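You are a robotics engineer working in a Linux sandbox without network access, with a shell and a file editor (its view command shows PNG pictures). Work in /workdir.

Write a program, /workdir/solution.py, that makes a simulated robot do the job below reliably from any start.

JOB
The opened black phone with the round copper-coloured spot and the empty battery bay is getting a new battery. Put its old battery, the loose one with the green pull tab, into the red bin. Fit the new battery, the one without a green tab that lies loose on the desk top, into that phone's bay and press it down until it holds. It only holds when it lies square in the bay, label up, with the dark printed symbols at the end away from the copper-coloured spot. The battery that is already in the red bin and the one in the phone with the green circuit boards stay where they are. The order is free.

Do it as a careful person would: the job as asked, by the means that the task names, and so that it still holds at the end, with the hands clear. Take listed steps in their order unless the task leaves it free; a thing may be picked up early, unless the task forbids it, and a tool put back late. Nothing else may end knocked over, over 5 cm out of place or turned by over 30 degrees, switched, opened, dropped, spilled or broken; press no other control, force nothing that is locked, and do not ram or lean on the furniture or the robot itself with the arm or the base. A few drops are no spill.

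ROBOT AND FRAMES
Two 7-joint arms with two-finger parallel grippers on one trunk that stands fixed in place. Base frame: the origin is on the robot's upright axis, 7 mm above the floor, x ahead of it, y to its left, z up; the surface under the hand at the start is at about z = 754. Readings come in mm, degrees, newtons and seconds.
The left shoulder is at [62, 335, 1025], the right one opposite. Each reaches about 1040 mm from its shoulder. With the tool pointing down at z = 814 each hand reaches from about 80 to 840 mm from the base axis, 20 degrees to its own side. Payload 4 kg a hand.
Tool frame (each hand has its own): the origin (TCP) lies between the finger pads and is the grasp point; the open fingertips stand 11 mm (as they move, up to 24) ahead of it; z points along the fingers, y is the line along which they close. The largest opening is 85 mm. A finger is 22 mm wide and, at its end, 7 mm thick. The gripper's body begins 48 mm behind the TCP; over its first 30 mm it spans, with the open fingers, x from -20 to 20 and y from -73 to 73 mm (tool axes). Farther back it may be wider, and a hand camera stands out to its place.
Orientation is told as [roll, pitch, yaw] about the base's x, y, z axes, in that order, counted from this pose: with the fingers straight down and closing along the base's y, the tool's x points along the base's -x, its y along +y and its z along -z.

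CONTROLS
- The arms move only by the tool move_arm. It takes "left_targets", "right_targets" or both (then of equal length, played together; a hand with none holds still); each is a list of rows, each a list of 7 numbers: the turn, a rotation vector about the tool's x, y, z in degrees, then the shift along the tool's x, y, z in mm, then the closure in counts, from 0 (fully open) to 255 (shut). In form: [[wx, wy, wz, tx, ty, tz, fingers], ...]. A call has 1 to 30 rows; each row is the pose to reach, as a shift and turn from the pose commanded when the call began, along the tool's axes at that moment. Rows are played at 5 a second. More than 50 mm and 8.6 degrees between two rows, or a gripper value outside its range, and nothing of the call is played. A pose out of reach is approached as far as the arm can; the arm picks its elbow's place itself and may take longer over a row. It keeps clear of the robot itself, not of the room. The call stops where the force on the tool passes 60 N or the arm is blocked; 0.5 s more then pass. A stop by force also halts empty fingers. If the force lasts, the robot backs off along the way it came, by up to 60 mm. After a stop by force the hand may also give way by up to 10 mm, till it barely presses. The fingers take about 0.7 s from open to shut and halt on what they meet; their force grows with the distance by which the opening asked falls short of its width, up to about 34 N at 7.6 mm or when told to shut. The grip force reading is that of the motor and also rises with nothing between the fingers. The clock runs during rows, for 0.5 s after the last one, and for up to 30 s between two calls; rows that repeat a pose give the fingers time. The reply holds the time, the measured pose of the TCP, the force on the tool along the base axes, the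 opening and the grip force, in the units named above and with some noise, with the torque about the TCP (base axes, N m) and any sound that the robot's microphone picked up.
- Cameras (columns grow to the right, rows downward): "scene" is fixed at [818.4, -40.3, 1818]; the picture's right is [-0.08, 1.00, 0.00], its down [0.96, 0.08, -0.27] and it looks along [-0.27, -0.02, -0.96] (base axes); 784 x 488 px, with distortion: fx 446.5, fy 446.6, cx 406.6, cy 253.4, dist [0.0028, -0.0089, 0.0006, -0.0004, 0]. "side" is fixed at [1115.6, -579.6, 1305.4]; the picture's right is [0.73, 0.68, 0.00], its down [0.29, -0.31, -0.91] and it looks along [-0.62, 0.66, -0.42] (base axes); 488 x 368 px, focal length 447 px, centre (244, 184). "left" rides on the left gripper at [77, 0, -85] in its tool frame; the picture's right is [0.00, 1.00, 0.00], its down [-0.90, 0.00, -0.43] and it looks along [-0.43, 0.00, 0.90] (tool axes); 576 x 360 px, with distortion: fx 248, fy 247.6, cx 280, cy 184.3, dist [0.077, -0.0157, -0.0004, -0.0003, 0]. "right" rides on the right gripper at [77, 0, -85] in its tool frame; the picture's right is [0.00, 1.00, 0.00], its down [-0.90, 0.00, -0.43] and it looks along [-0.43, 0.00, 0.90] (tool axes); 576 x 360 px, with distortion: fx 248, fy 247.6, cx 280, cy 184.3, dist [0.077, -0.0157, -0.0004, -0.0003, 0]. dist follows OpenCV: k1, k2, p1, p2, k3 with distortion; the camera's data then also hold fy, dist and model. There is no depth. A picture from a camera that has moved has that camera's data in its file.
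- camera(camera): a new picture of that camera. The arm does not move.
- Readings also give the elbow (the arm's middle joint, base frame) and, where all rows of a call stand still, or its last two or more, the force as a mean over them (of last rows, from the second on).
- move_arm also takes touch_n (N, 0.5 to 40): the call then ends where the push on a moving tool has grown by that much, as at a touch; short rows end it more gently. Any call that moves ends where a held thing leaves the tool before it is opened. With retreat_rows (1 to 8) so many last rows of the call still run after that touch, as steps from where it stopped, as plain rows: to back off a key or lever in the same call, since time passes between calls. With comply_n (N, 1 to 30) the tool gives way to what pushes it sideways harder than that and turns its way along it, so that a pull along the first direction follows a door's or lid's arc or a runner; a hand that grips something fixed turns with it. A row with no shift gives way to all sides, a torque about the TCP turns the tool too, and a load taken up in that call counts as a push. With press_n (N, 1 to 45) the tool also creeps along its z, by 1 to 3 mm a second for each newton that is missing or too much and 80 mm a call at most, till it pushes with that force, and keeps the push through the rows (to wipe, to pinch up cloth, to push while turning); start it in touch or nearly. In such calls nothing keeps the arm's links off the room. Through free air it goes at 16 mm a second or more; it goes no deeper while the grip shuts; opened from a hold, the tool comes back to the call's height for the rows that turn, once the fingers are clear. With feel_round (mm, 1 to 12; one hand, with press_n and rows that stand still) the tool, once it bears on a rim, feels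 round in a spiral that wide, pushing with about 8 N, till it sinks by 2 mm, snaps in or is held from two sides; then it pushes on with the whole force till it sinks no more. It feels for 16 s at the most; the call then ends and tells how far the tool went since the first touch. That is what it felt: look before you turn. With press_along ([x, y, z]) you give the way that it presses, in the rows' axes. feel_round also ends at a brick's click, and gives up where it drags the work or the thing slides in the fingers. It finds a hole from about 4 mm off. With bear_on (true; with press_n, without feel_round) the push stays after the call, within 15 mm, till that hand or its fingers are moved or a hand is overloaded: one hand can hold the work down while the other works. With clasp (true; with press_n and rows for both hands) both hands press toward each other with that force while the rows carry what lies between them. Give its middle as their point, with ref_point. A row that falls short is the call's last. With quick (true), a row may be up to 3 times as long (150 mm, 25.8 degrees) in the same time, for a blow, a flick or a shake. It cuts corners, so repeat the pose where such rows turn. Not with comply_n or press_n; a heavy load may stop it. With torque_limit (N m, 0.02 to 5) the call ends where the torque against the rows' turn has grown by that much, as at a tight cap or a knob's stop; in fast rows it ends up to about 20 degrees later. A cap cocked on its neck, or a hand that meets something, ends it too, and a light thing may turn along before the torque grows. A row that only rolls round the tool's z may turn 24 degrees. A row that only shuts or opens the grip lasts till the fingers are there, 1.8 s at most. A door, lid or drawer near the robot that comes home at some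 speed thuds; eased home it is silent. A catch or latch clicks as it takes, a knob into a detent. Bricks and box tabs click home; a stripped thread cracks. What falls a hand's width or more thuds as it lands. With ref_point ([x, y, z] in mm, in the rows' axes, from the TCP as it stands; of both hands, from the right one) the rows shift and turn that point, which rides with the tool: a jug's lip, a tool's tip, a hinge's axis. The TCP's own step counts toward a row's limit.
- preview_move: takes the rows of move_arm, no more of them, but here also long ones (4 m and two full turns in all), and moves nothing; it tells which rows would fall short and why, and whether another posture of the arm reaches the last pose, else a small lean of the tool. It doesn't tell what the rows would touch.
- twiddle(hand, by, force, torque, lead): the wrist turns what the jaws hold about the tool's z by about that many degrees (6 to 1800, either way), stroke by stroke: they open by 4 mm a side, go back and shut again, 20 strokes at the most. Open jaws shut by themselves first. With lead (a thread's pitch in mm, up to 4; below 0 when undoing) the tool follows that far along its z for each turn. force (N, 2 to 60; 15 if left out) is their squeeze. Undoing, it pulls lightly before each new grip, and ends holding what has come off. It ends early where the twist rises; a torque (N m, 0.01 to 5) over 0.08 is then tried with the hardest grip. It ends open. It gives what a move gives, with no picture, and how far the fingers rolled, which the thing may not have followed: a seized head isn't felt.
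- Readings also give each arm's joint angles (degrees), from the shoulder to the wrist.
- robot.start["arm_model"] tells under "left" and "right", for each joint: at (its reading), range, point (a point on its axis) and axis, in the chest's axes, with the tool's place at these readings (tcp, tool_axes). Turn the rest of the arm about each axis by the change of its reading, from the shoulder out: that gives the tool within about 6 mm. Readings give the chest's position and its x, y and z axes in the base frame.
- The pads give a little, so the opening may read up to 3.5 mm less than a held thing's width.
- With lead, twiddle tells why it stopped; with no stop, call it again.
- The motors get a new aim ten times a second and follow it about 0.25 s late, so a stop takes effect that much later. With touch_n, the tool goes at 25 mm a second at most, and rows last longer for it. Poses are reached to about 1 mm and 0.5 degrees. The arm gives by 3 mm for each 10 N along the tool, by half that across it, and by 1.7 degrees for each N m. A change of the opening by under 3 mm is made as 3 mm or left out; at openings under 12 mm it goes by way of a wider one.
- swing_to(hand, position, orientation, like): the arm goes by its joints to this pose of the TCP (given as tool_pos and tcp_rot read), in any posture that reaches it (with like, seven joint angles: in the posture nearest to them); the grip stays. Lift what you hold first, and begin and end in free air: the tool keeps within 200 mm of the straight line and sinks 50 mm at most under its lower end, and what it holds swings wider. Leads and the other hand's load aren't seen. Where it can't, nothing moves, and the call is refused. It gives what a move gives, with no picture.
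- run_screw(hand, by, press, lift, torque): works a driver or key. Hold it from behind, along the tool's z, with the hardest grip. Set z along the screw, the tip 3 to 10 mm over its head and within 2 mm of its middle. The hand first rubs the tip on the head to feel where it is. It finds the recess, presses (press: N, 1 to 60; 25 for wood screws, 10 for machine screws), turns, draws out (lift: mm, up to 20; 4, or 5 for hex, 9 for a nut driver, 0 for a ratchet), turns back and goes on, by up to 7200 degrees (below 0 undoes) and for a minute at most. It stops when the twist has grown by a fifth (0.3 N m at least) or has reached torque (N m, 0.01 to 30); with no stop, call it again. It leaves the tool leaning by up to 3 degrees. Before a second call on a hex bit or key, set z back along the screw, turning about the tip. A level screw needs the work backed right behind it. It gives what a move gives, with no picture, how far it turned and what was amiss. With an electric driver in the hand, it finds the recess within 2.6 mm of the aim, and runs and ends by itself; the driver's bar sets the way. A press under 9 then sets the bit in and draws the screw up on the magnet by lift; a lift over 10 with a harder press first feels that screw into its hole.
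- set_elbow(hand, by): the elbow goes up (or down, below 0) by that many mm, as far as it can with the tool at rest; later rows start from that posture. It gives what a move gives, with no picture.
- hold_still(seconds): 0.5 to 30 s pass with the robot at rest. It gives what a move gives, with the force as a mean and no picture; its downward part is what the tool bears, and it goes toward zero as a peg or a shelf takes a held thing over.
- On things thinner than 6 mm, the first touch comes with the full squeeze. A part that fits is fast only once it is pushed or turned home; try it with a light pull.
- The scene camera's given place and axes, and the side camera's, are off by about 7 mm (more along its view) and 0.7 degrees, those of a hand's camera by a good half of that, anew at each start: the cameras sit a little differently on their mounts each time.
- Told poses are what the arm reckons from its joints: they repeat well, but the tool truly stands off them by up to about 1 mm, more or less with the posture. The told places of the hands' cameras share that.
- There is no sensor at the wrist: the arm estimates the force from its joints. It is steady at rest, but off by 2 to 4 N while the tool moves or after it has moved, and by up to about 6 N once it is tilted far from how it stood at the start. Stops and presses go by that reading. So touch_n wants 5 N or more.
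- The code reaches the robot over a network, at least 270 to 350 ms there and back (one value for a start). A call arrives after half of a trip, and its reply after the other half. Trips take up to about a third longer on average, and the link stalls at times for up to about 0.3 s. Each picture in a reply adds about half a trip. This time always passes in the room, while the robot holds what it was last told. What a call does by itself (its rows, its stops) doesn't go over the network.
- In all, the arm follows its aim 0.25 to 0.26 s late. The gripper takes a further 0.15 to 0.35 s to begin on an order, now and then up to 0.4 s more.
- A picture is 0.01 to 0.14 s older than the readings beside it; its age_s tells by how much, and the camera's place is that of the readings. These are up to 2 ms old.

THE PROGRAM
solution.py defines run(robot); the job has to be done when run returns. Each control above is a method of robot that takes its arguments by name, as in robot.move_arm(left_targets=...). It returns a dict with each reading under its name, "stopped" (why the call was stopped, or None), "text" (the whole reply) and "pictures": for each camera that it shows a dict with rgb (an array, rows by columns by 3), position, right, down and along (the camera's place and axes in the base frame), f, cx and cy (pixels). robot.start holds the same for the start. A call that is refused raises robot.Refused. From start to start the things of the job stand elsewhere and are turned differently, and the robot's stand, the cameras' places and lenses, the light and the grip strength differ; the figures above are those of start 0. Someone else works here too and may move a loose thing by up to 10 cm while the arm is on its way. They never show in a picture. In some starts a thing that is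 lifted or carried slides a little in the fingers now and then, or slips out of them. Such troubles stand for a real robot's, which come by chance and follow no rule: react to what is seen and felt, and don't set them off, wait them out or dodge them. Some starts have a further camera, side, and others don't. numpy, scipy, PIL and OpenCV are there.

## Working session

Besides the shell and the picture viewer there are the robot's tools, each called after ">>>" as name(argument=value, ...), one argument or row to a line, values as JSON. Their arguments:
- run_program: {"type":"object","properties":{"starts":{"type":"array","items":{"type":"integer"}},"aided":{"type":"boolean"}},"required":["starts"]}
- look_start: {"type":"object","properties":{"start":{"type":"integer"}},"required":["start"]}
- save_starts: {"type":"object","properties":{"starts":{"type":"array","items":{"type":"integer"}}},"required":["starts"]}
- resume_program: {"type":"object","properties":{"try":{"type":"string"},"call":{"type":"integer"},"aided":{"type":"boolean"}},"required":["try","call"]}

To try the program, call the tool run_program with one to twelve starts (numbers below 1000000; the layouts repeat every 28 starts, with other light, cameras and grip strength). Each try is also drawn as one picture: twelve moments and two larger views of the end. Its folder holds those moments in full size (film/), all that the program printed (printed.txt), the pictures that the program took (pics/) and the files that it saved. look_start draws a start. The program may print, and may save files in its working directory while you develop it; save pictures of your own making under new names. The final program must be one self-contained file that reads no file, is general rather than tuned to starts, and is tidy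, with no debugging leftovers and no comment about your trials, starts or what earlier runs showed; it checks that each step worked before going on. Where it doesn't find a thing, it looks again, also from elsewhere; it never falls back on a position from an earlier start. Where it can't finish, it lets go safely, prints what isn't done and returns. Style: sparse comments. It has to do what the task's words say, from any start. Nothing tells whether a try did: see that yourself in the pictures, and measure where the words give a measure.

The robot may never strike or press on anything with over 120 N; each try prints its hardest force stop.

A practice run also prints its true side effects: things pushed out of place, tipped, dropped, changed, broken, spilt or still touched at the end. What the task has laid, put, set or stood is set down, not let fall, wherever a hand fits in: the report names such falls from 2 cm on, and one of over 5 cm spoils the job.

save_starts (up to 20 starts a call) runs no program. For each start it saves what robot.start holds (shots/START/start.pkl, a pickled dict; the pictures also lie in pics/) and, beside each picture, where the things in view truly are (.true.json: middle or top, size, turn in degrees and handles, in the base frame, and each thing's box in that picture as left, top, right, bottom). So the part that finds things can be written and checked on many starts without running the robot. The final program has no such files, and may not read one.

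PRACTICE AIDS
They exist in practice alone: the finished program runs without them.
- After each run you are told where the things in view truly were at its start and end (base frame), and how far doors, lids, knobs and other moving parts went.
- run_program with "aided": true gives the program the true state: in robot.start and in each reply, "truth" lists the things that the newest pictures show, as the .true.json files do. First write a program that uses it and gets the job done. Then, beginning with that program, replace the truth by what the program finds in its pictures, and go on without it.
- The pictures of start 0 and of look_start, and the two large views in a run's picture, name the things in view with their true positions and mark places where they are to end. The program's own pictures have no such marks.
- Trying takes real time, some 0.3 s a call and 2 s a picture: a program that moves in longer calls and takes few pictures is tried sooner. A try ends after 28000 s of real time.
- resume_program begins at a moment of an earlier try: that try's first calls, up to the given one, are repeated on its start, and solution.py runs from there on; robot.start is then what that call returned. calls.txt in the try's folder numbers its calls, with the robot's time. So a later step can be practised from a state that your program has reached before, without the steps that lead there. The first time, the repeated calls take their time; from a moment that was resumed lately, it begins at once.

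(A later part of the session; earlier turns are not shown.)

```bash
cd /workdir/dev; cat p1_vision.py
```

```text
# ---------------------------------------------------------------- what the things look like

def whiteness(rgb):
    return rgb.min(-1)


def brightness(rgb):
    return rgb.max(-1)


def warmth(rgb):
    return np.maximum(rgb[..., 0] - rgb[..., 2], 0)


def coolness(rgb):
    return (rgb[..., 1] + rgb[..., 2]) / 2 - rgb[..., 0]


def greyness(rgb):
    return rgb.mean(-1)


def redness(rgb):
    share = (rgb[..., 0] - rgb[..., 1] - np.abs(rgb[..., 1] - rgb[..., 2]) / 2) / (rgb[..., 0] + 15)
    return 400 * np.clip(share, 0.1, 0.4)


def outline(x, y, half_x, half_y):
    return np.array([(x - half_x, y - half_y), (x + half_x, y - half_y),
                     (x + half_x, y + half_y), (x - half_x, y + half_y)])


def edge(channel, a, b, count, z=0.0):
    """Sample points of an edge; the channel is higher on the left of the way from a to b."""
    a, b = np.array([*a, z], float), np.array([*b, z], float)
    points = a + ((np.arange(count) + 0.5) / count)[:, None] * (b - a)
    return channel, points, np.cross(b - a, UP) / np.linalg.norm(b - a)


def edges_round(channel, corners, count):
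    return [edge(channel, a + 0.12 * (b - a), b - 0.12 * (b - a), count)
            for a, b in zip(corners, np.roll(corners, -1, axis=0))]


class Shape:
    """A flat thing seen from above: its coloured patches, and the edges by which it is measured."""

    def __init__(self, half, patches, edges, channels):
        self.half, self.patches, self.edges, self.channels = half, patches, edges, channels

    def draw(self, half_x, half_y, step, yaw=0.0):
        fine = 4
        rows, cols = 2 * int(half_x / step) + 1, 2 * int(half_y / step) + 1
        canvas = np.full((rows * fine, cols * fine, 3), (40, 130, 170), np.uint8)
        for corners, colour in self.patches:
            at = (corners @ turn(UP * yaw)[:2, :2].T / step + (rows / 2, cols / 2)) * fine - 0.5
            cv2.fillPoly(canvas, [np.round(at[:, ::-1] * 16).astype(np.int32)], colour, shift=4)
        return cv2.resize(canvas, (cols, rows), interpolation=cv2.INTER_AREA).astype(np.float32)

    def features(self, rgb):
        return np.dstack([weight * channel(rgb) for channel, weight in self.channels])


# A battery's frame lies in the middle of its label, with x pointing away from the printed symbols.
BATTERY_WIDTH, BATTERY_THICKNESS = 62.0, 4.4
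LABEL = outline(0, 0, 37.35, 30.3)
BATTERY = Shape(
    half=(42.0, BATTERY_WIDTH / 2),
    patches=[(outline(0, 0, 42, 30.7), (190, 170, 50)), (LABEL, (210, 210, 210)),
             (outline(-29, -2.4, 5, 5), (130, 130, 130)), (outline(-26.5, -18.2, 6, 4.5), (160, 160, 160)),
             (outline(9.5, 0, 2.3, 13.7), (165, 165, 165)), (outline(9.7, 22.5, 3.3, 3.3), (140, 140, 140)),
             (outline(40.3, 20, 1.5, 4), (60, 60, 60))],
    edges=edges_round(whiteness, LABEL, 20),
    channels=[(whiteness, 1.0), (warmth, 2.0)])

# The phone's frame lies in the middle of its top, with x pointing toward the copper spot.
COPPER = np.array([(37.5, -1.3), (40.0, -7.9), (49.0, -8.6), (53.1, -4.5), (53.1, 2.4), (49.0, 6.8), (39.5, 5.2)])
STICKERS = [outline(41.6, 18.2, 4.0, 3.9), outline(63.3, -18.1, 4.0, 3.9)]
PHONE = Shape(
    half=(81.0, 36.5),
    patches=[(outline(0, 0, 81, 36.5), (50, 50, 52)), (outline(-13.7, 0, 43.5, 32), (65, 65, 65)),
             (COPPER, (205, 150, 115)), (outline(-23.6, 33.6, 3.7, 2.0), (140, 135, 90)),
             (outline(46.8, -12.6, 2.2, 2.2), (130, 135, 130)),
             *[(sticker, (175, 175, 175)) for sticker in STICKERS]],
    edges=[edge(coolness, (70, -37.1), (-70, -37.1), 28, -1), edge(coolness, (-70, 37.1), (70, 37.1), 28, -1),
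           edge(coolness, (81.6, 26), (81.6, -26), 12, -1), edge(coolness, (-81.6, -26), (-81.6, 26), 12, -1),
           *edges_round(greyness, COPPER, 2),
           *[e for sticker in STICKERS for e in edges_round(greyness, sticker, 3)]],
    channels=[(whiteness, 1.5), (warmth, 4.0), (brightness, 1.0)])
PHONE_THICKNESS = 7.0
BAY = Pose((-13.7, -0.3, 0.0))

# The bin's frame lies in the middle of its rim, with x pointing away from its low front wall.
BIN_HALF, BIN_INSIDE, BIN_HEIGHT, BIN_FRONT = (117.0, 75.0), (111.0, 69.0), 126.0, 66.0
BIN_EDGES = [edge(redness, (-105, -75), (105, -75), 30), edge(redness, (105, 75), (-105, 75), 30),
             edge(redness, (117, -65), (117, 65), 20),
             edge(redness, (-117, 55), (-117, -55), 12, BIN_FRONT - BIN_HEIGHT)]


# ---------------------------------------------------------------- finding and measuring

def find_edges(view, edges, pose, reach):
    """Looks across each model edge; gives the model points, their normals and the pixels found."""
    rgb = view.rgb.astype(np.float32)
    light = 255 * (rgb / 255) ** 2.2
    images = {channel: channel(rgb if channel is redness else light) for channel in {e[0] for e in edges}}
    found, visible = [], 0
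    for channel, points, normal in edges:
        at, across = pose(points), pose.R @ normal
        along = pose.R @ np.cross(UP, normal)
        pixel = 1 / max(np.linalg.norm(view.project(at.mean(0) + across) - view.project(at.mean(0))), 0.2)
        offsets = np.arange(-reach - 2 * pixel, reach + 2 * pixel, pixel / 4)
        lines = at[:, None] + offsets[:, None] * across
        strips = [view.sample(lines + k * pixel * along, images[channel]) for k in (-1, 0, 1)]
        clear = strips[1][1].all(1)
        fall = -gaussian_filter1d(sum(s[0] for s in strips) / 3, 4.0, axis=1, order=1, mode="nearest") * 4
        visible += clear.sum()
        for i in np.flatnonzero(clear):
            k = int(fall[i].argmax())
            if 0 < k < len(offsets) - 1 and fall[i, k] > 1.5:
                a, b, c = fall[i, k - 1:k + 2]
                shift = offsets[k] + pixel / 8 * (a - c) / min(a - 2 * b + c, -1e-9)
                found.append([*points[i], *normal, *view.project(at[i] + shift * across)])
    found = np.array(found).reshape(-1, 8)
    return found[:, :3], found[:, 3:6], found[:, 6:], visible


def fit(views, edges, pose, reaches, height_play=1.0, tilt_play=0.01):
    """Moves a pose till the model's edges lie on those in the pictures; also gives the share that do."""
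    play = np.array([50, 50, height_play, tilt_play, tilt_play, 30], float)

    def moved(x):
        return pose @ Pose(x[:3] * play[:3], turn(x[3:] * play[3:]))

    def misses(x):
        now, out = moved(x), []
        for view, (points, normals, pixels, _) in zip(views, found):
            at = view.project(now(points))
            along = view.project(now(points + np.cross(UP, normals))) - at
            along /= np.linalg.norm(along, axis=1, keepdims=True) + 1e-9
            out.append((pixels - at)[:, 0] * along[:, 1] - (pixels - at)[:, 1] * along[:, 0])
        return np.concatenate(out)

    x = np.zeros(6)
    for reach in reaches:
        found = [find_edges(view, edges, moved(x), reach) for view in views]
        if sum(len(f[0]) for f in found) < 12:
            return pose, 0.0
        for scale in (2.0 * reach, reach, 0.4 * reach):
            weights = 1 / np.sqrt(1 + (misses(x) / max(scale, 0.5)) ** 4)
            x = least_squares(lambda x: np.concatenate([misses(x) * weights, x]), x, max_nfev=4).x
    return moved(x), float((np.abs(misses(x)) < 1.0).sum() / sum(f[3] for f in found))


def search(view, shape, plane, half, count):
    """The places in a square of a plane that look most like a shape."""
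    step, radius = 2.5, np.hypot(*shape.half) + 6
    points = grid(plane, half + radius, half + radius, step)
    rgb, valid = view.sample(grid(plane, half + radius + step, half + radius + step, step / 2))
    start = (len(rgb) - 2 * len(points) + 1) // 2
    pick = (slice(start, start + 2 * len(points) - 1, 2),) * 2
    image = shape.features(cv2.blur(rgb, (3, 3))[pick].astype(np.float32)) * valid[pick][..., None]
    best, best_yaw = np.full(image.shape[:2], -1.0), np.zeros(image.shape[:2])
    for yaw in range(0, 360, 8):
        extent = np.abs(turn(UP * yaw)[:2, :2]) @ shape.half + 6
        template = shape.features(shape.draw(*extent, step, yaw))
        score = cv2.matchTemplate(image, template, cv2.TM_CCOEFF_NORMED)
        score = np.pad(score, [(n // 2, n // 2) for n in template.shape[:2]], constant_values=-1)
        best_yaw[score > best] = yaw
        best = np.maximum(best, score)
    best[~valid[pick]] = -1
    places = []
    while len(places) < count and best.max() > 0.3:
        at = np.unravel_index(best.argmax(), best.shape)
        places.append(Pose.flat(*points[at], best_yaw[at]))
        best[np.linalg.norm(points - points[at], axis=-1) < 45] = -1
    return places


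def likeness(view, shape, pose, inset=(0.0, 2.0), from_x=-np.inf):
    """Correlation between a shape's face and the picture at that pose."""
    half = np.subtract(shape.half, inset)
    rows = grid(Pose(), *half, 1.0)[:, 0, 0] >= from_x
    seen, valid = view.sample(grid(pose, *half, 1.0)[rows])
    if valid.mean() < 0.4:
        return 0.0
    blur = max(1.0, 0.8 * np.linalg.norm(view.pose.p - pose.p) / view.focal[0])
    weight = valid[..., None].astype(np.float32).repeat(3, -1)
    details = []
    for image, sigma in ((seen.astype(np.float32), 1.0), (shape.draw(*half, 1.0)[rows], blur)):
        shading = cv2.GaussianBlur(image * weight, (0, 0), 10) / (cv2.GaussianBlur(weight, (0, 0), 10) + 1e-6)
        details.append(np.tanh((cv2.GaussianBlur(image, (0, 0), sigma) - shading)[valid].ravel() / 25))
    a, b = details
    return float(a @ b / (np.linalg.norm(a) * np.linalg.norm(b) + 1e-6))


def colours_at(view, pose, x, y, half_x, half_y):
    rgb, valid = view.sample(grid(pose @ Pose((x, y, 0)), half_x, half_y, 1.0))
    return rgb[valid].astype(np.float32) if valid.mean() > 0.5 else None


def kind_of_battery(view, pose):
    """Tells 'old', 'new', 'binned' or 'fitted' (between green boards), or None if too much is hidden."""
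    def green(rgb):
        return ((rgb[:, 0] < 0.9 * rgb[:, 1]) & (rgb[:, 2] < 0.85 * rgb[:, 1])).mean()

    label, tab = colours_at(view, pose, -5, 5, 25, 18), colours_at(view, pose, 10, -24, 5, 3)
    if label is None or tab is None:
        return None
    gain = 200 / (np.percentile(label, 70, axis=0) + 1)
    if green(tab * gain) > 0.3:
        return "old"
    around = [colours_at(view, pose, *box) for box in
              ((-53, 0, 6, 26), (62, 0, 14, 28), (0, -36, 36, 2), (0, 36, 36, 2))]
    if any(part is None for part in around):
        return None
    if sum((redness(part * gain) > 70).mean() > 0.5 for part in around) >= 3:
        return "binned"
    return "fitted" if green(np.vstack(around[:2]) * gain) > 0.08 else "new"


def measure_battery(view, guess, reaches=(5, 2.5, 1.5), **play):
    """A battery's pose near a guess, turned by its printed symbols; None if none is there."""
    pose, share = fit([view], BATTERY.edges, guess, reaches, **play)
    if share < 0.6:
        return None
    pose = max((pose, pose @ Pose.flat(0, 0, 0, 180)), key=lambda p: likeness(view, BATTERY, p, (7, 4)))
    return pose if likeness(view, BATTERY, pose) > 0.42 and likeness(view, BATTERY, pose, (7, 4)) > 0.25 else None


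def find_batteries(view, plane, half):
    poses = [measure_battery(view, guess, height_play=4.0) for guess in search(view, BATTERY, plane, half, 10)]
    return [(kind_of_battery(view, pose), pose) for pose in poses if pose]


def measure_phone(views, guess, reaches=(5, 2.5, 1.2), **play):
    pose, share = fit(views, PHONE.edges, guess, reaches, **play)
    return pose if share > 0.45 and likeness(views[-1], PHONE, pose, (6, 6), 32) > 0.6 else None


def find_phone(view, plane, half):
    guesses = search(view, PHONE, plane, half, 4)
    for guess in guesses + [guess @ Pose.flat(0, 0, 0, 180) for guess in guesses]:
        pose = measure_phone([view], guess, height_play=4.0)
        if pose:
            return pose
    return None


def find_bin(view, desk):
    """The bin's rough pose: the one whose silhouette best covers a red patch."""
    step = 3.0
    points = grid(Pose((650, 0, desk + BIN_HEIGHT)), 480, 650, step)
    rgb, valid = view.sample(points)
    red = ((redness(cv2.blur(rgb, (3, 3)).astype(np.float32)) > 100) & valid).astype(np.uint8)
    red = cv2.morphologyEx(red, cv2.MORPH_OPEN, np.ones((3, 3), np.uint8))
    box = np.array([(*corner, z) for corner in outline(0, 0, *BIN_HALF) for z in (0, -BIN_HEIGHT)])

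    def overlap(x, patch):
        rays = Pose.flat(x[0], x[1], desk + BIN_HEIGHT, x[2])(box) - view.pose.p
        shadow = view.pose.p + rays * (desk + BIN_HEIGHT - view.pose.p[2]) / rays[:, 2:]
        cells = np.round((shadow - points[0, 0])[:, 1::-1] / step * 16).astype(np.int32)
        model = cv2.fillConvexPoly(np.zeros_like(red), cv2.convexHull(cells), 1, shift=4) & valid
        return np.count_nonzero(model & patch) / np.count_nonzero(model | patch)

    best, best_score = None, 0.7
    for contour in cv2.findContours(red, cv2.RETR_EXTERNAL, cv2.CHAIN_APPROX_SIMPLE)[0]:
        patch = cv2.fillConvexPoly(np.zeros_like(red), cv2.convexHull(contour), 1) & valid
        if patch.sum() * step ** 2 < 2.4 * BIN_HALF[0] * BIN_HALF[1]:
            continue
        middle = points[patch > 0].mean(0)
        x = max((np.array([*middle[:2], yaw]) for yaw in range(-90, 90, 15)), key=lambda x: overlap(x, patch))
        for size in (24, 24, 24, 12, 12, 12, 6, 6, 3, 3, 1.5):
            for axis in np.diag([1, 1, 0.4]):
                x = max((x + k * size * axis for k in (0, -1, 1)), key=lambda x: overlap(x, patch))
        if overlap(x, patch) > best_score:
            best_score = overlap(x, patch)
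            best = Pose.flat(x[0], x[1], desk + BIN_HEIGHT, wrap(2 * x[2]) / 2)
    return best
```

```bash
cd /workdir/dev; cat p2_hand.py p3_job.py
```

```text
# ---------------------------------------------------------------- the hands

FULL_OPENING = 85.3


def fingertip(opening):
    """How far the fingertips stand ahead of the TCP; they swing forward as they close."""
    return float(np.sqrt(57.5 ** 2 - (opening / 2 - 5.7) ** 2) - 33.0)


def tool(position, yaw, lean=0.0):
    """The tool pointing down; a lean above 0 tips the wrist away from the camera's side."""
    return Pose(position, turn(UP * yaw) @ turn((0, lean, 0)) @ TOOL_DOWN)


def tool_yaw(pose):
    return wrap(heading(pose.R[:, 1]) - 90)


def finger_points(opening):
    """Outer points of one finger with its links, in the tool frame."""
    pad, tip = opening / 2, fingertip(opening)
    profile = [(11, pad, tip), (11, pad + 8, tip), (11, pad + 14, tip - 8), (11, pad, tip - 42),
               (20, pad + 3, tip - 40), (20, pad + 15, tip - 40), (13, pad + 32, tip - 47),
               (8, max(pad + 32, 68), -60), (8, 70, -85), (20, 10, -70)]
    return np.array([(side * x, y, z) for x, y, z in profile for side in (-1, 1)], float)


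class Hand:
    def __init__(self, robot, side, readings):
        self.robot, self.side, self.readings = robot, side, readings
        self.outward = 1 if side == "left" else -1
        model = robot.start["arm_model"][side]
        joints = np.array(model["point"], float)
        self.shoulder = joints[1] + robot.start["chest position"]
        self.arm_length = np.linalg.norm(joints[3] - joints[1]) + np.linalg.norm(joints[5] - joints[3])
        self.hand_length = np.linalg.norm(model["tcp"] - joints[5])
        self.aim = self.pose
        self.closure = 0
        self.mount = None

    def read(self, name):
        return np.array(self.readings[f"{self.side}_{name}"], float)

    @property
    def pose(self):
        rotation = Rotation.from_euler("xyz", self.read("tcp_rot"), degrees=True).as_matrix()
        return Pose(self.read("tool_pos"), rotation @ TOOL_DOWN)

    @property
    def opening(self):
        return float(self.read("gripper_width"))

    @property
    def holding(self):
        return abs(self.opening - BATTERY_WIDTH) < 5.5 and self.read("finger_force") > 8

    def spare_reach(self, pose):
        wrist = pose((0, 0, -self.hand_length))
        return self.arm_length - np.linalg.norm(wrist - self.shoulder)

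    def spin(self, start, goal, roll):
        """The turn about the vertical to a goal that keeps the wrist roll in range, and that roll."""
        swing = heading(goal.p - self.shoulder) - heading(start.p - self.shoulder)
        short = wrap(tool_yaw(goal) - tool_yaw(start))
        ways = [(by, roll + self.outward * (swing - by)) for by in (short, short - 360, short + 360)]
        return ways[0] if abs(ways[0][1]) < 185 or abs(short) < 10 else min(ways, key=lambda way: abs(way[1]))

    def play(self, rows, **options):
        rows = [[float(v) for v in row] + [self.closure] for row in rows]
        reply = self.robot.move_arm(**{f"{self.side}_targets": rows}, **options)
        self.readings.update(reply)
        return reply

    def move(self, *goals, speed=200.0, **options):
        """Goes through the goals in straight lines and comes to rest; gives the reason if it was stopped."""
        path, start, roll = [], self.aim, self.read("joint angles")[6]
        for goal in goals:
            spin, roll = self.spin(start, goal, roll)
            rest = turn_vector((turn(UP * spin) @ start.R).T @ goal.R)
            count = max(np.linalg.norm(goal.p - start.p) * 5 / speed, (abs(spin) + np.linalg.norm(rest)) / 8)
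            pace = np.convolve(np.ones(int(count) + 1), [1] if options else [1, 1, 1])
            for share in np.cumsum(pace) / pace.sum():
                path.append(Pose(start.p + share * (goal.p - start.p),
                                 turn(UP * spin * share) @ start.R @ turn(rest * share)))
            start = goal
        path += path[-1:]
        for first in range(0, len(path), 30):
            part = path[first:first + 30]
            steps = [self.aim.inverse() @ pose for pose in part]
            stopped = self.play([[*turn_vector(step.R), *step.p] for step in steps], **options)["stopped"]
            self.aim = min(part, key=lambda pose: np.linalg.norm(pose.p - self.pose.p)) if stopped else part[-1]
            if np.linalg.norm(turn_vector(self.aim.R.T @ self.pose.R)) > 0.9:
                self.aim = self.pose
            elif stopped or np.linalg.norm(self.aim.p - self.pose.p) > 1.3:
                self.aim = Pose(self.pose.p, self.aim.R)
            if stopped:
                return stopped
        return None

    def go(self, *goals, speed=200.0):
        stopped = self.move(*goals, speed=speed)
        if not stopped and np.linalg.norm(self.pose.p - goals[-1].p) > 2:
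            stopped = self.move(goals[-1], speed=speed)
        if stopped or np.linalg.norm(self.pose.p - goals[-1].p) > 5:
            raise Trouble(f"the {self.side} hand did not get there ({stopped or 'out of reach'})")

    def trim(self, position, tolerance):
        """Takes out what the joints' friction leaves of a move."""
        for _ in range(4):
            miss = position - self.pose.p
            if np.all(np.abs(miss) < tolerance):
                break
            self.go(self.aim.shifted(0.7 * miss))

    def feel(self, shift, speed=10.0, force=6.0):
        """Moves till something is felt; tells whether it was."""
        return bool(self.move(self.aim.shifted(shift), speed=speed, touch_n=force))

    def press(self, force, seconds):
        """Pushes along the tool; tells whether a catch was heard."""
        text = self.play([np.zeros(6)] * int(5 * seconds), press_n=force)["text"]
        return any(line.startswith("heard") and ("snap" in line or "click" in line) for line in text.splitlines())

    def set_opening(self, *openings):
        for opening in openings:
            self.closure = int(np.clip(round(255 * (1 - opening / FULL_OPENING)), 0, 255))
            self.play([np.zeros(6)])

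    def look(self, held=None):
        """A picture by the hand's camera, without the fingers and a battery held at that pose."""
        view = View(self.robot.camera(camera=self.side)["pictures"][self.side], self.mount)
        blocks = [finger_points(self.opening) * (1, side, 1) for side in (-1, 1)]
        if held:
            blocks.append(held([(*corner, 0) for corner in outline(0, 0, *BATTERY.half)]))
        for block in blocks:
            hull = cv2.convexHull(np.round(view.project(self.pose(block))).astype(np.int32))
            cv2.fillConvexPoly(view.clear, hull, 0)
            cv2.polylines(view.clear, [hull], True, 0, 8 if self.mount else 36)
        return view


# ---------------------------------------------------------------- the job

READY_OPENING, RELEASE_OPENING = 72.0, 67.0
GRIP_STEPS = (65.7, 62.4, 59.0, 52.0)
TRAVEL_HEIGHT, CARRY_HEIGHT = 200.0, 40.0
ATTEMPTS = 3


def within(frame, point, half):
    return bool(np.all(np.abs(frame.inverse()(point)[:2]) < half))


class Job:
    def __init__(self, robot):
        self.robot = robot
        readings = dict(robot.start)
        self.hands = [Hand(robot, side, readings) for side in ("left", "right")]
        self.hand = None
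        self.desk = NOMINAL_DESK
        self.places = {}
        self.held = None
        self.picked_at = None

    # -------- looking

    def find(self, view, name, middle, half):
        plane = Pose((*middle[:2], self.desk + 5))
        if name == "bin":
            return find_bin(view, self.desk)
        if name == "phone":
            return find_phone(view, plane, half)
        return next((pose for kind, pose in find_batteries(view, plane, half) if kind == name), None)

    def survey(self, name):
        """Looks over the whole desk for a thing, from above and then from several places by hand."""
        def views():
            for hand in self.hands:
                self.park(hand)
            yield View(self.robot.camera(camera="scene")["pictures"]["scene"])
            for hand in reversed(self.hands):
                self.use(hand)
                for x, y in ((430, 20), (610, 20), (560, 200)):
                    hand.go(tool((x, y * hand.outward, self.desk + 230), 180, 22))
                    yield hand.look()

        for view in views():
            pose = self.find(view, name, (580, 0), 380)
            if pose:
                self.places[name] = pose
                return pose
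        raise Trouble(f"'{name}' was not found on the desk")

    def place_of(self, name):
        return self.places.get(name) or self.survey(name)

    def sight(self, name):
        """Measures a battery or the phone by the hand's camera, where it was or nearby."""
        view, last = self.hand.look(self.held), self.places[name]
        if name == "phone":
            pose = measure_phone([view], last, height_play=3.0)
        else:
            pose = measure_battery(view, last, height_play=3.0)
            if pose and kind_of_battery(view, pose) not in (name, None):
                pose = None
        pose = pose or self.find(view, name, last.p, 150)
        if pose:
            self.places[name] = pose
        return pose

    def close_in(self, name, stand, heights):
        """Comes down over a thing in steps, measuring it anew at each and following it if it has moved."""
        hand, level, misses = self.hand, 0, 0
        self.travel(stand(self.places[name]))
        for _ in range(4 * len(heights)):
            before = self.places[name]
            hand.go(self.within_reach(stand(before).at_height(before.p[2] + heights[level])))
            pose = self.sight(name)
            if pose and (level == 0 or np.linalg.norm((pose.p - before.p)[:2]) < 8):
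                level += 1
                if level == len(heights):
                    return pose
                if np.linalg.norm((pose.p - before.p)[:2]) < 35:
                    continue
            misses += pose is None
            if misses > 1 or (pose is None and level == 0):
                break
            level = 0
            self.travel(stand(self.places[name]))
        del self.places[name]
        raise Trouble(f"'{name}' is no longer where it was seen")

    # -------- getting about

    def within_reach(self, pose):
        """The pose, leaning toward the shoulder as far as the arm's length asks."""
        away = (pose.p - self.hand.shoulder) * (1, 1, 0)
        axis = np.cross(away, UP) / np.linalg.norm(away)
        leaning = [Pose(pose.p, turn(axis * lean) @ pose.R) for lean in range(0, 42, 2)]
        return next((p for p in leaning if self.hand.spare_reach(p) > 6), leaning[-1])

    def rise(self, hand):
        if hand.pose.p[2] < self.desk + TRAVEL_HEIGHT - 25:
            hand.go(self.within_reach(hand.aim.at_height(self.desk + TRAVEL_HEIGHT - 15)), speed=120)

    def travel(self, pose):
        self.rise(self.hand)
        self.hand.go(self.within_reach(pose.at_height(self.desk + TRAVEL_HEIGHT)))

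    def park(self, hand):
        rest = np.array([340, 300 * hand.outward, NOMINAL_DESK + 370])
        if np.linalg.norm(hand.pose.p - rest) > 20:
            self.rise(hand)
            hand.go(tool(rest, tool_yaw(hand.aim)))

    def use(self, hand):
        """Makes a hand the working one: the other stands aside and this one's camera is calibrated."""
        for other in self.hands:
            if other is not hand:
                self.park(other)
        self.hand = hand
        if hand.mount is None:
            middle, views = np.array([510, 40 * hand.outward, self.desk]), []
            for spin, lean, height in ((0, 0, 230), (0, 18, 190), (50, -12, 200), (100, 10, 190),
                                       (150, -8, 200), (180, 20, 190)):
                hand.go(tool(middle + UP * height, spin * hand.outward, lean))
                views.append(hand.look())
            hand.mount = calibrate(views, Pose(middle))

    def nearest_hand(self, *poses):
        return max(self.hands, key=lambda hand: min(hand.spare_reach(tool(pose.p, 0)) for pose in poses))

    # -------- picking up

    def grip_turn(self, battery):
        """0 or 180 degrees: which end of a battery the camera is to stand over, away from the bin."""
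        return max((0, 180), key=lambda flip: np.linalg.norm(
            tool(battery.p, battery.yaw + flip)((90, 0, 0)) - self.places["bin"].p))

    def pick(self, name):
        hand = self.hand
        hand.set_opening(FULL_OPENING)

        def stand(pose):
            return tool(pose.p, pose.yaw + self.grip_turn(pose))

        battery = self.close_in(name, stand, (150, 70, 30))
        hand.set_opening(READY_OPENING)
        grip = stand(battery)
        hand.go(grip.shifted(UP * (fingertip(READY_OPENING) + 2)), speed=60)
        touched = hand.feel(-10 * UP)
        ground = hand.pose.p[2] - fingertip(hand.opening)
        print("ground", ground, "top", battery.p[2])
        if touched and abs(battery.p[2] - BATTERY_THICKNESS - ground) < 1.8:
            battery = battery.at_height(ground + BATTERY_THICKNESS)
            self.desk = ground
        grip = grip.at_height(ground + 0.5 + fingertip(BATTERY_WIDTH))
        hand.go(grip)
        hand.trim(grip.p, (0.8, 0.8, 0.35))
        hand.set_opening(*GRIP_STEPS)
        if not hand.holding:
            raise Trouble(f"the fingers missed the {name} battery")
        self.picked_at, self.held = hand.pose, hand.pose.inverse() @ battery
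        self.check_grip(name)
        self.carry(name, hand.aim.shifted(UP * CARRY_HEIGHT), speed=60)

    def check_grip(self, name):
        """Measures how the battery sits in the fingers."""
        hand = self.hand
        self.places[name] = hand.pose @ self.held
        pose = hand.holding and measure_battery(hand.look(), self.places[name], (12, 5, 2.5, 1.5), tilt_play=2.0)
        if not pose:
            raise Trouble(f"the {name} battery has slipped")
        self.held = hand.pose.inverse() @ pose
        print("held", self.held.p, turn_vector(self.held.R @ TOOL_DOWN))

    def carry(self, name, *goals, speed=120.0):
        try:
            self.hand.go(*goals, speed=speed)
        finally:
            self.check_grip(name)

    def let_go(self):
        """Leaves the hand empty and clear, with a held battery back where it was taken from."""
        hand = self.hand
        if hand is None:
            return
        if hand.holding and self.picked_at:
            above = self.picked_at.shifted(8 * UP)
            if np.linalg.norm((hand.pose.p - above.p)[:2]) > 20:
                self.travel(above)
            hand.go(above, speed=100)
            hand.feel(-20 * UP)
            hand.go(hand.aim.shifted(0.5 * UP))
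        if hand.opening > 55:
            hand.set_opening(RELEASE_OPENING)
        for name in ("old", "new"):
            if name in self.places and self.held:
                self.places[name] = Pose.flat(*self.places[name].p[:2], self.desk + 8, self.places[name].yaw)
        self.held = self.picked_at = None
        self.rise(hand)
        hand.set_opening(FULL_OPENING)

    # -------- the old battery

    def sight_bin(self):
        view = self.hand.look(self.held)
        for guess in (self.places["bin"], find_bin(view, self.desk)):
            if guess:
                pose, share = fit([view], BIN_EDGES, guess.at_height(self.desk + BIN_HEIGHT), (30, 12, 4, 2))
                if share > 0.55:
                    self.places["bin"] = pose
                    return pose
        del self.places["bin"]
        raise Trouble("the bin is no longer where it was seen")

    def pose_in_bin(self, box):
        """The knuckles are as wide as the bin, so the hand goes in turned, and leans as its reach asks."""
        hand = self.hand
        for lean in range(8, 36):
            pose = tool(box((-46, 0, 22 + 0.7 * lean - BIN_HEIGHT)), box.yaw + 180 - 30 * hand.outward, lean)
            pose = pose.shifted(-box.inverse()(pose((0, 0, -70)))[1] * box.R[:, 1])
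            if hand.spare_reach(pose.shifted((BIN_HEIGHT + 12) * UP)) > 6:
                return pose
        raise Trouble("the bin is out of reach")

    def bin_old_battery(self):
        battery, box = self.place_of("old"), self.place_of("bin")
        self.use(self.nearest_hand(battery))
        hand = self.hand
        if not within(box, battery.p, BIN_INSIDE):
            self.pick("old")
            self.carry("old", self.within_reach(hand.aim.at_height(self.desk + TRAVEL_HEIGHT - 20)))
            for _ in range(4):
                inside = self.pose_in_bin(box.at_height(self.desk + BIN_HEIGHT))
                self.carry("old", inside.shifted((BIN_HEIGHT + 12) * UP))
                before, box = box, self.sight_bin()
                if np.linalg.norm((box.p - before.p)[:2]) < 2 and abs(box.yaw - before.yaw) < 1.5:
                    break
            hand.feel(inside.p + 12 * UP - hand.aim.p, speed=25, force=8) or hand.feel(-30 * UP)
            self.check_grip("old")
            if hand.pose.p[2] > inside.p[2] + 12:
                raise Trouble("the hand met something on its way into the bin")
            hand.set_opening(RELEASE_OPENING)
            self.held = self.picked_at = None
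            hand.go(inside.shifted((BIN_HEIGHT + 12) * UP), speed=80)
        else:
            self.travel(self.pose_in_bin(box))
        hand.set_opening(FULL_OPENING)
        self.places["old"] = Pose.flat(*self.places["old"].p[:2], self.desk + 9, self.places["old"].yaw)
        battery = self.sight("old")
        if not battery:
            del self.places["old"]
        if not battery or not within(self.sight_bin(), battery.p, BIN_INSIDE):
            raise Trouble("the old battery is not seen in the bin")

    # -------- the new battery

    def lay_in_bay(self):
        hand = self.hand
        phone = self.places["phone"]
        self.carry("new", (phone @ BAY).shifted(CARRY_HEIGHT * UP) @ self.held.inverse())
        for height in (12, 5, 3.5, 3.5, 3.5, 3.5):
            target = (phone @ BAY).shifted(height * UP)
            if height > 4:
                self.carry("new", target @ self.held.inverse(), speed=60)
            else:
                self.carry("new", hand.aim.shifted(0.75 * (target.p - self.places["new"].p)))
            before, phone = phone, self.sight("phone")
            if not phone and height > 6:
                phone = before
            if not phone or np.linalg.norm(phone.p - before.p) > 6:
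                raise Trouble("the phone is no longer where it was seen")
            miss = (phone @ BAY).inverse() @ self.places["new"]
            print("miss", miss)
            if height < 4 and np.abs(miss.p[:2]).max() < 0.5:
                break
        hand.set_opening(RELEASE_OPENING)
        self.held = self.picked_at = None
        hand.go(hand.aim.shifted(15 * UP), speed=60)

    def seat_error(self):
        """The battery's pose in the bay's frame."""
        self.hand.set_opening(FULL_OPENING)
        view = self.hand.look()
        phone = measure_phone([view], self.places["phone"], height_play=1.0)
        battery = phone and measure_battery(view, phone @ BAY, (10, 5, 2.5, 1.5), height_play=3.0, tilt_play=3.0)
        if not battery:
            raise Trouble("the new battery is not seen in the phone")
        self.places.update(phone=phone, new=battery)
        print("seat", (phone @ BAY).inverse() @ battery)
        return (phone @ BAY).inverse() @ battery

    def press_home(self):
        hand = self.hand
        above = tool(self.places["new"].p + UP * (fingertip(0) + 9), tool_yaw(hand.aim))
        hand.go(above)
        hand.set_opening(0)
        if not hand.feel(-16 * UP):
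            raise Trouble("the fingers did not meet the battery")
        print("touch", hand.pose.p[2] - fingertip(0), self.places["new"].p[2], self.places["phone"].p[2])
        snapped = any(hand.press(force, 2.0) for force in (12, 22, 33, 45))
        hand.move(hand.aim.shifted(12 * UP), speed=40)
        hand.go(above, speed=60)
        return snapped

    def fit_new_battery(self):
        self.place_of("bin")
        self.use(self.nearest_hand(self.place_of("new"), self.place_of("phone")))
        flip = self.grip_turn(self.places["new"])
        self.close_in("phone", lambda pose: tool(pose.p, pose.yaw + flip), (140, 50))
        self.pick("new")
        self.lay_in_bay()
        self.seat_error()
        snapped = self.press_home()
        self.seat_error()
        if not snapped:
            raise Trouble("the new battery did not snap in")

    def attempt(self, step):
        """Runs a step till it works; gives the last reason if it never does."""
        for _ in range(ATTEMPTS):
            try:
                return step()
            except (Trouble, self.robot.Refused) as trouble:
                reason = str(trouble)
                print(f"Retry: {reason}")
            try:
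                self.let_go()
            except (Trouble, self.robot.Refused) as trouble:
                print(f"Retry: {trouble}")
        return reason


def run(robot):
    job = Job(robot)
    steps = {"the old battery is not in the bin": job.bin_old_battery,
             "the new battery is not fitted": job.fit_new_battery}
    for lack, step in steps.items():
        reason = job.attempt(step)
        if reason:
            print(f"Not done: {lack}: {reason}")
    for hand in job.hands:
        job.park(hand)
```

```bash
cd /workdir/dev; cat debug.py build.sh show.sh summ.py mont.py dv.py
```

```text
np.set_printoptions(suppress=True, precision=2, linewidth=200)
Pose.__repr__ = lambda s: f"<{s.p} yaw {s.yaw:.2f} tilt {s.tilt:.1f}>"
import pickle as _pk, traceback as _tb, sys as _sys
class _Spy:
    def __init__(s, r):
        s.r, s.start, s.Refused, s.n, s.T = r, r.start, r.Refused, 0, {}
        s.truth(r.start)
    def truth(s, rep):
        for t in rep.get('truth') or []:
            if t['name'] in ('green-tab battery', 'new battery', 'opened black phone', 'red battery bin'):
                v = (t['centre'], t['yaw'], t['tilt'])
                if s.T.get(t['name']) != v: print('      TRUE', t['name'], *v)
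                s.T[t['name']] = v
    def __getattr__(s, name):
        def call(**k):
            rep = getattr(s.r, name)(**k); s.n += 1
            if name == 'camera': print(f'  #{s.n} cam', k['camera'])
            elif 't' in rep:
                side = 'left' if 'left_targets' in k else 'right' if 'right_targets' in k else getattr(_Spy, 'side', 'left'); _Spy.side = side
                g = lambda n: rep[f'{side}_{n}']
                extra = [l.replace('the force on the tool changed by as much as was asked; the commanded pose now lies on the row'+chr(39)+'s line, as far along as the tool got','TOUCH') for l in rep['text'].split('\n') if not l.startswith(('left', 'right', 'chest', 't:'))]
                print(f'  #{s.n} t{rep["t"]} {side[0]}', g('tool_pos'), g('tcp_rot'), 'F', g('force'), 'w', g('gripper_width'), g('finger_force'), 'j4,7', g('joint angles')[3], g('joint angles')[6], *[f'{a}={b}' for a, b in k.items() if 'targets' not in a], *extra)
            s.truth(rep)
            return rep
        return call
def _trace(name, depth=[0]):
    f = globals()[name]
    def g(*a, **k):
        depth[0] += 1
        try: r = f(*a, **k)
        finally: depth[0] -= 1
        if depth[0] == 0: print('   ', name, r if name != 'calibrate' else (r.p, turn_vector(r.R)))
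        return r
    globals()[name] = g
for _n in ('calibrate', 'fit', 'measure_battery', 'find_batteries', 'measure_phone', 'find_phone', 'find_bin'): _trace(_n)
_views = {}
_look = Hand.look
def _look2(s, *a, **k):
    v = _look(s, *a, **k); _views[s.robot.n] = dict(side=s.side, p=v.pose.p, R=v.pose.R, tp=s.pose.p, tR=s.pose.R, w=s.opening, clear=cv2.imencode('.png', v.clear)[1], told=(v.told.p, v.told.R)); return v
Hand.look = _look2
_run = run
def run(robot):
    out = _sys.stdout; _sys.stdout = open('log.txt', 'w', buffering=1)
    try: _run(_Spy(robot))
    except Exception: print('CRASH', _tb.format_exc())
    finally:
        _sys.stdout = out; _pk.dump(_views, open('views.pkl', 'wb'))
        print(''.join([l[:160] for l in open('log.txt') if l.startswith(('CRASH', 'Not', 'Done', 'Retry'))][-8:]))
#!/bin/bash
cd /workdir/dev; cat p[0-9]_*.py > sol.py
if [ "$1" = final ]; then cp sol.py ../solution.py; else cat sol.py $1 debug.py > ../solution.py; fi
#!/bin/bash
# show.sh run from to
d=$(ls -d /workdir/runs/$1* | tail -1)
sed -n "/#$2 /,/#$3 /p" $d/log.txt | grep -v ' cam ' | sed -e 's/, /,/g' -e 's/^ *//' -e 's/ j4,7 [-0-9.]* [-0-9.]*//' | cut -c1-${4:-170}
import sys,glob,re,os
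for d in sorted(glob.glob('/workdir/runs/*')):
    n=int(os.path.basename(d)[:3])
    if not int(sys.argv[1])<=n<=int(sys.argv[2]) or not os.path.exists(d+'/log.txt'): continue
    L=open(d+'/log.txt').read().split('\n'); out=[]; last=''
    for l in L:
        m=re.match(r'  #(\d+) ',l)
        if m: last=m.group(1)
        if l.startswith('ground'): a=l.split(); out.append(f'thick{float(a[3])-float(a[1]):.1f}')
        if l.startswith('touch'): a=l.split(); out.append(f'touch{float(a[1])-float(a[2]):.1f},{float(a[1])-float(a[3]):.1f}')
        if l.startswith('seat'): out.append(re.sub(r' +',' ',l[5:]).replace(' yaw','').replace(' tilt',''))
        if 'heard' in l: out.append(f'#{last}'+(re.search(r'press_n=\d+',l) or [''])[0].replace('press_n','')+l[l.index('heard')+5:])
        if l.startswith(('Retry','Not','CRASH')): out.append(f'#{last} '+l[:110])
    print(os.path.basename(d),' '.join(out))
import sys,cv2,numpy as np
cols=int(sys.argv[1]); sc=float(sys.argv[2]); fs=sys.argv[3:]
W,H=int(576*sc),int(360*sc)
ims=[]
for f in fs:
    im=cv2.imread(f); k=min(W/im.shape[1],H/im.shape[0])
    im=cv2.resize(im,(int(im.shape[1]*k),int(im.shape[0]*k)),interpolation=cv2.INTER_CUBIC if k>1 else cv2.INTER_AREA)
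    c=np.zeros((H,W,3),np.uint8); c[:im.shape[0],:im.shape[1]]=im
    cv2.putText(c,f.replace('/pics','').replace('runs/','').replace('.png','')[-28:],(3,12),0,0.42,(0,255,255),1); ims.append(c)
while len(ims)%cols: ims.append(ims[0]*0)
cv2.imwrite('/tmp/m.png',np.vstack([np.hstack(ims[i:i+cols]) for i in range(0,len(ims),cols)]))
from sol import *
import pickle,glob,json
from geo import load,save
np.set_printoptions(suppress=True,precision=2,linewidth=200)
Pose.__repr__ = lambda s: f"<{s.p} yaw {s.yaw:.2f} tilt {s.tilt:.1f}>"
def views(run):
    d=sorted(glob.glob(f'/workdir/runs/{run}*'))[-1]
    V=pickle.load(open(d+'/views.pkl','rb')); out={}
    files=[f for f in sorted(glob.glob(d+'/pics/*.png')) if not f.split('/')[-1].startswith('000') and ('left' in f or 'right' in f)]
    for n,r in V.items():
        for f in files:
            if np.allclose(json.load(open(f[:-3]+'json'))['position'],r['told'][0],atol=1e-3):
                v=View(load(f)); v.pose=Pose(r['p'],r['R']); v.clear=cv2.imdecode(r['clear'],0); v.tool=Pose(r['tp'],r['tR']); v.w=r['w']; v.side=r['side']; v.file=f
                out[n]=v; files=files[files.index(f)+1:]; break
    return out
def edge_offsets(V,edges,pose,reach=1.5):
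    # per edge: outward offset and height that best explain all views
    for i,e in enumerate(edges):
        A,b,per=[],[],[]
        for v in V:
            pts,nrm,px,_=find_edges(v,[e],pose,reach)[:4]
            if len(pts)<max(1,len(e[1])//3): per.append(np.nan); continue
            ray=np.column_stack([v.undistort(px),np.ones(len(px))])@v.pose.R.T@pose.R; c=pose.inverse()(v.pose.p)
            hit=c+ray*((pts[:,2]-c[2])/ray[:,2])[:,None]
            o=np.median(((hit-pts)*nrm).sum(1)); s=np.median((ray*nrm).sum(1)/ray[:,2])
            A.append([1,-s]); b.append(o); per.append(o)
        x=np.linalg.lstsq(np.array(A+[[0,0.1]]),np.array(b+[0]),rcond=None)[0]
        yield i,e,x,np.array(per)
```

```bash
cd /workdir; dev/show.sh 010_start2 20 72 200; ls runs/010_start2/pics | grep png | tr '\n' ' '
```

```text
measure_battery None
find_batteries [('old',<[535.97 157.27 756.33] yaw 2.30 tilt 0.0>)]
#21 t42.9 l [535.7,157.6,826.5] [0.0,0.1,2.1] F [0.6,-0.7,0.2] w 85.2 0.0
measure_battery <[536.08 157.05 756.88] yaw 2.38 tilt 0.0>
#23 t45.2 l [535.7,156.8,786.6] [0.0,0.1,2.1] F [1.5,-1.0,0.2] w 85.2 0.0
measure_battery <[536.31 157.27 757.25] yaw 2.49 tilt 0.0>
#25 t47.5 l [535.9,156.8,786.9] [-0.1,0.1,2.6] F [1.3,-1.0,0.2] w 72.4 0.0
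#26 t49.2 l [536.2,156.7,774.5] [-0.1,0.1,2.6] F [1.8,-0.8,-0.3] w 72.4 0.0
#27 t51.5 l [536.3,157.4,769.0] [-0.1,0.1,2.6] F [1.1,-0.5,0.8] w 72.4 0.1 touch_n=6.0 stopped in row 7 (left hand): TOUCH
ground 753.2557695721842 top 757.2494127050913
#28 t53.2 l [536.0,157.6,771.9] [-0.1,0.1,2.6] F [1.4,-0.4,0.2] w 72.4 0.1
#29 t54.9 l [535.9,157.6,771.7] [-0.1,0.1,2.6] F [1.4,-0.6,0.2] w 72.4 0.0
#30 t56.6 l [536.6,156.8,772.6] [-0.1,0.1,2.6] F [1.2,-0.2,-0.2] w 72.4 0.0
#31 t58.1 l [536.6,156.8,772.5] [-0.1,0.1,2.6] F [1.2,-0.2,-0.3] w 65.2 0.0
#32 t59.7 l [536.6,156.8,772.5] [-0.1,0.1,2.6] F [1.2,-0.2,-0.3] w 62.4 0.0
TRUE green-tab battery [535.0,157.0,755.0] -87.0 0
#33 t61.2 l [536.5,156.7,772.7] [-0.1,0.1,2.6] F [1.1,-0.3,-0.2] w 62.0 20.8
#34 t62.6 l [536.8,156.9,772.8] [-0.1,0.1,2.6] F [1.3,-0.2,-0.1] w 62.0 42.3
measure_battery <[536.38 156.69 756.82] yaw 2.00 tilt 0.7>
held [ 0.4  -0.17 15.98] [ 0.34 -0.58  0.6 ]
#36 t65.3 l [536.7,157.0,813.0] [-0.1,0.1,2.6] F [-0.3,-0.9,-0.8] w 51.2 0.1 stopped in row 7 (left hand): the held thing left the tool; the commanded pose is now the measured one
TRUE green-tab battery [534.0,158.0,755.0] -88.0 0
Retry: the old battery has slipped
#37 t68.1 l [536.5,157.2,938.1] [0.0,0.1,2.6] F [1.0,-0.3,-0.3] w 51.2 0.0
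#38 t69.8 l [536.5,157.2,938.3] [0.0,0.1,2.6] F [1.1,-0.3,-0.3] w 85.2 0.0
#39 t70.9 l [536.5,157.2,938.3] [0.0,0.1,2.6] F [1.1,-0.3,-0.4] w 85.2 0.1
#40 t72.6 l [536.4,157.0,953.4] [-0.1,0.0,2.1] F [1.2,0.1,0.2] w 85.2 0.0
#41 t74.5 l [536.7,156.9,910.9] [0.0,0.1,2.1] F [1.5,-0.8,0.6] w 85.2 0.0
measure_battery <[535.84 156.92 756.28] yaw 1.93 tilt 0.0>
#43 t77.1 l [535.8,157.3,826.4] [0.0,0.1,2.1] F [1.0,-0.4,0.1] w 85.2 0.0
measure_battery <[535.72 156.92 756.91] yaw 2.13 tilt 0.0>
#45 t79.6 l [536.1,156.7,786.4] [-0.1,0.1,2.1] F [0.9,0.0,0.9] w 85.2 0.0
measure_battery <[535.87 156.76 757.18] yaw 2.08 tilt 0.0>
#47 t81.7 l [536.3,156.6,786.8] [-0.1,0.0,2.1] F [0.9,0.0,0.9] w 72.4 0.0
#48 t83.4 l [535.8,157.0,774.5] [-0.1,0.1,2.1] F [0.6,-0.2,1.0] w 72.4 0.0
#49 t85.7 l [535.9,157.5,768.9] [0.0,-0.1,2.2] F [0.9,0.4,1.6] w 72.4 0.1 touch_n=6.0 stopped in row 7 (left hand): TOUCH
ground 753.1557695721842 top 757.1764712278444
#50 t87.4 l [536.1,156.5,771.8] [0.0,-0.1,2.2] F [1.1,-0.7,0.1] w 72.4 0.1
#51 t89.2 l [536.1,156.7,771.8] [0.0,-0.1,2.2] F [0.9,-0.7,0.1] w 72.4 0.1
#52 t90.9 l [536.1,156.6,772.8] [0.0,-0.2,2.2] F [0.9,-0.5,0.2] w 72.4 0.1
#53 t92.6 l [536.0,156.6,771.6] [0.0,-0.1,2.2] F [0.9,-0.8,0.7] w 72.4 0.1
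#54 t94.4 l [535.4,157.3,772.8] [0.0,-0.1,2.2] F [0.8,-0.8,0.6] w 72.4 0.0
#55 t95.7 l [535.4,157.3,772.7] [0.0,-0.1,2.2] F [0.9,-0.8,0.6] w 65.2 0.1
#56 t97.3 l [535.3,157.3,772.7] [0.0,-0.1,2.2] F [0.8,-0.8,0.6] w 62.4 0.0
TRUE green-tab battery [535.0,158.0,755.0] -88.0 0
#57 t98.9 l [536.0,156.6,773.0] [0.0,-0.1,2.2] F [0.9,-0.5,0.7] w 62.0 20.9
TRUE green-tab battery [535.0,157.0,755.0] -88.0 0
#58 t100.3 l [535.7,156.6,773.1] [0.0,-0.1,2.1] F [0.6,-0.8,0.7] w 62.0 42.7
measure_battery <[536.47 156.66 756.77] yaw 2.05 tilt 0.4>
held [-0.75  0.03 16.33] [ 0.14 -0.31  0.05]
#60 t103.4 l [535.3,157.3,812.8] [0.0,-0.2,2.2] F [1.4,0.6,-0.1] w 62.0 42.3
TRUE green-tab battery [535.0,158.0,795.0] -88.0 0
TRUE green-tab battery [534.0,158.0,794.0] -88.0 0
measure_battery <[535.94 157.32 796.06] yaw 2.01 tilt 0.7>
held [-0.58 -0.01 16.74] [ 0.13 -0.47  0.19]
#62 t106.7 l [535.1,156.7,932.5] [0.1,-0.2,2.2] F [0.3,-0.2,0.1] w 62.0 42.6
TRUE green-tab battery [535.0,157.0,914.0] -88.0 0
TRUE green-tab battery [534.0,157.0,914.0] -88.0 0
measure_battery <[535.81 156.84 915.8 ] yaw 1.99 tilt 0.8>
held [-0.66  0.08 16.7 ] [ 0.24 -0.59  0.21]
#64 t110.9 l [687.6,46.3,932.8] [0.0,15.6,80.5] F [0.0,0.2,-0.6] w 51.2 0.0 heard: thud stopped in row 14 (left hand): the held thing left the tool; the commanded pose is now the measured one
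TRUE green-tab battery [692.0,-16.0,764.0] -83.0 10
Retry: the old battery has slipped
#65 t112.4 l [688.3,46.4,933.1] [-0.2,15.6,80.3] F [0.2,0.4,-0.7] w 85.2 0.1
#66 t113.5 l [688.3,46.5,933.1] [-0.2,15.6,80.3] F [0.1,0.4,-0.6] w 85.2 0.1
#67 t119.9 l [687.2,42.7,952.9] [1.7,-0.5,-99.3] F [1.7,-0.7,0.1] w 85.2 0.0
#68 t122.1 l [687.0,42.8,911.8] [-0.2,0.2,-99.3] F [1.0,-0.1,0.3] w 85.2 0.1
measure_battery None
find_batteries [('fitted',<[612.72 -54.54 763.73] yaw 63.59 tilt 0.0>)]
Retry: 'old' is no longer where it was seen
#70 t124.9 l [687.0,42.7,911.4] [-0.2,0.1,-99.4] F [1.1,-0.2,0.1] w 67.2 0.1
#71 t126.8 l [686.9,42.7,937.8] [-0.2,0.1,-99.3] F [1.1,-0.6,0.1] w 67.2 0.0
#72 t128.5 l [687.0,42.7,938.2] [-0.2,0.1,-99.3] F [1.1,-0.6,-0.2] w 85.2 0.0
000_left.png 000_right.png 000_scene.png 000_side.png 003_scene.png 004_scene.png 006_left.png 009_left.png 011_left.png 014_left.png 016_left.png 019_left.png 024_left.png 027_left.png 029_left.png 043_left.png 052_left.png 054_left.png 057_left.png 073_left.png 076_left.png 078_left.png 086_left.png 092_scene.png 093_scene.png 095_right.png 097_right.png 100_right.png 103_right.png 105_right.png 107_right.png 111_right.png 113_right.png 119_right.png 121_right.png 124_right.png 136_right.png 138_right.png 146_right.png 149_right.png 156_right.png 160_right.png 162_right.png 164_right.png 180_right.png 183_right.png 189_right.png 191_right.png 194_right.png 
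```

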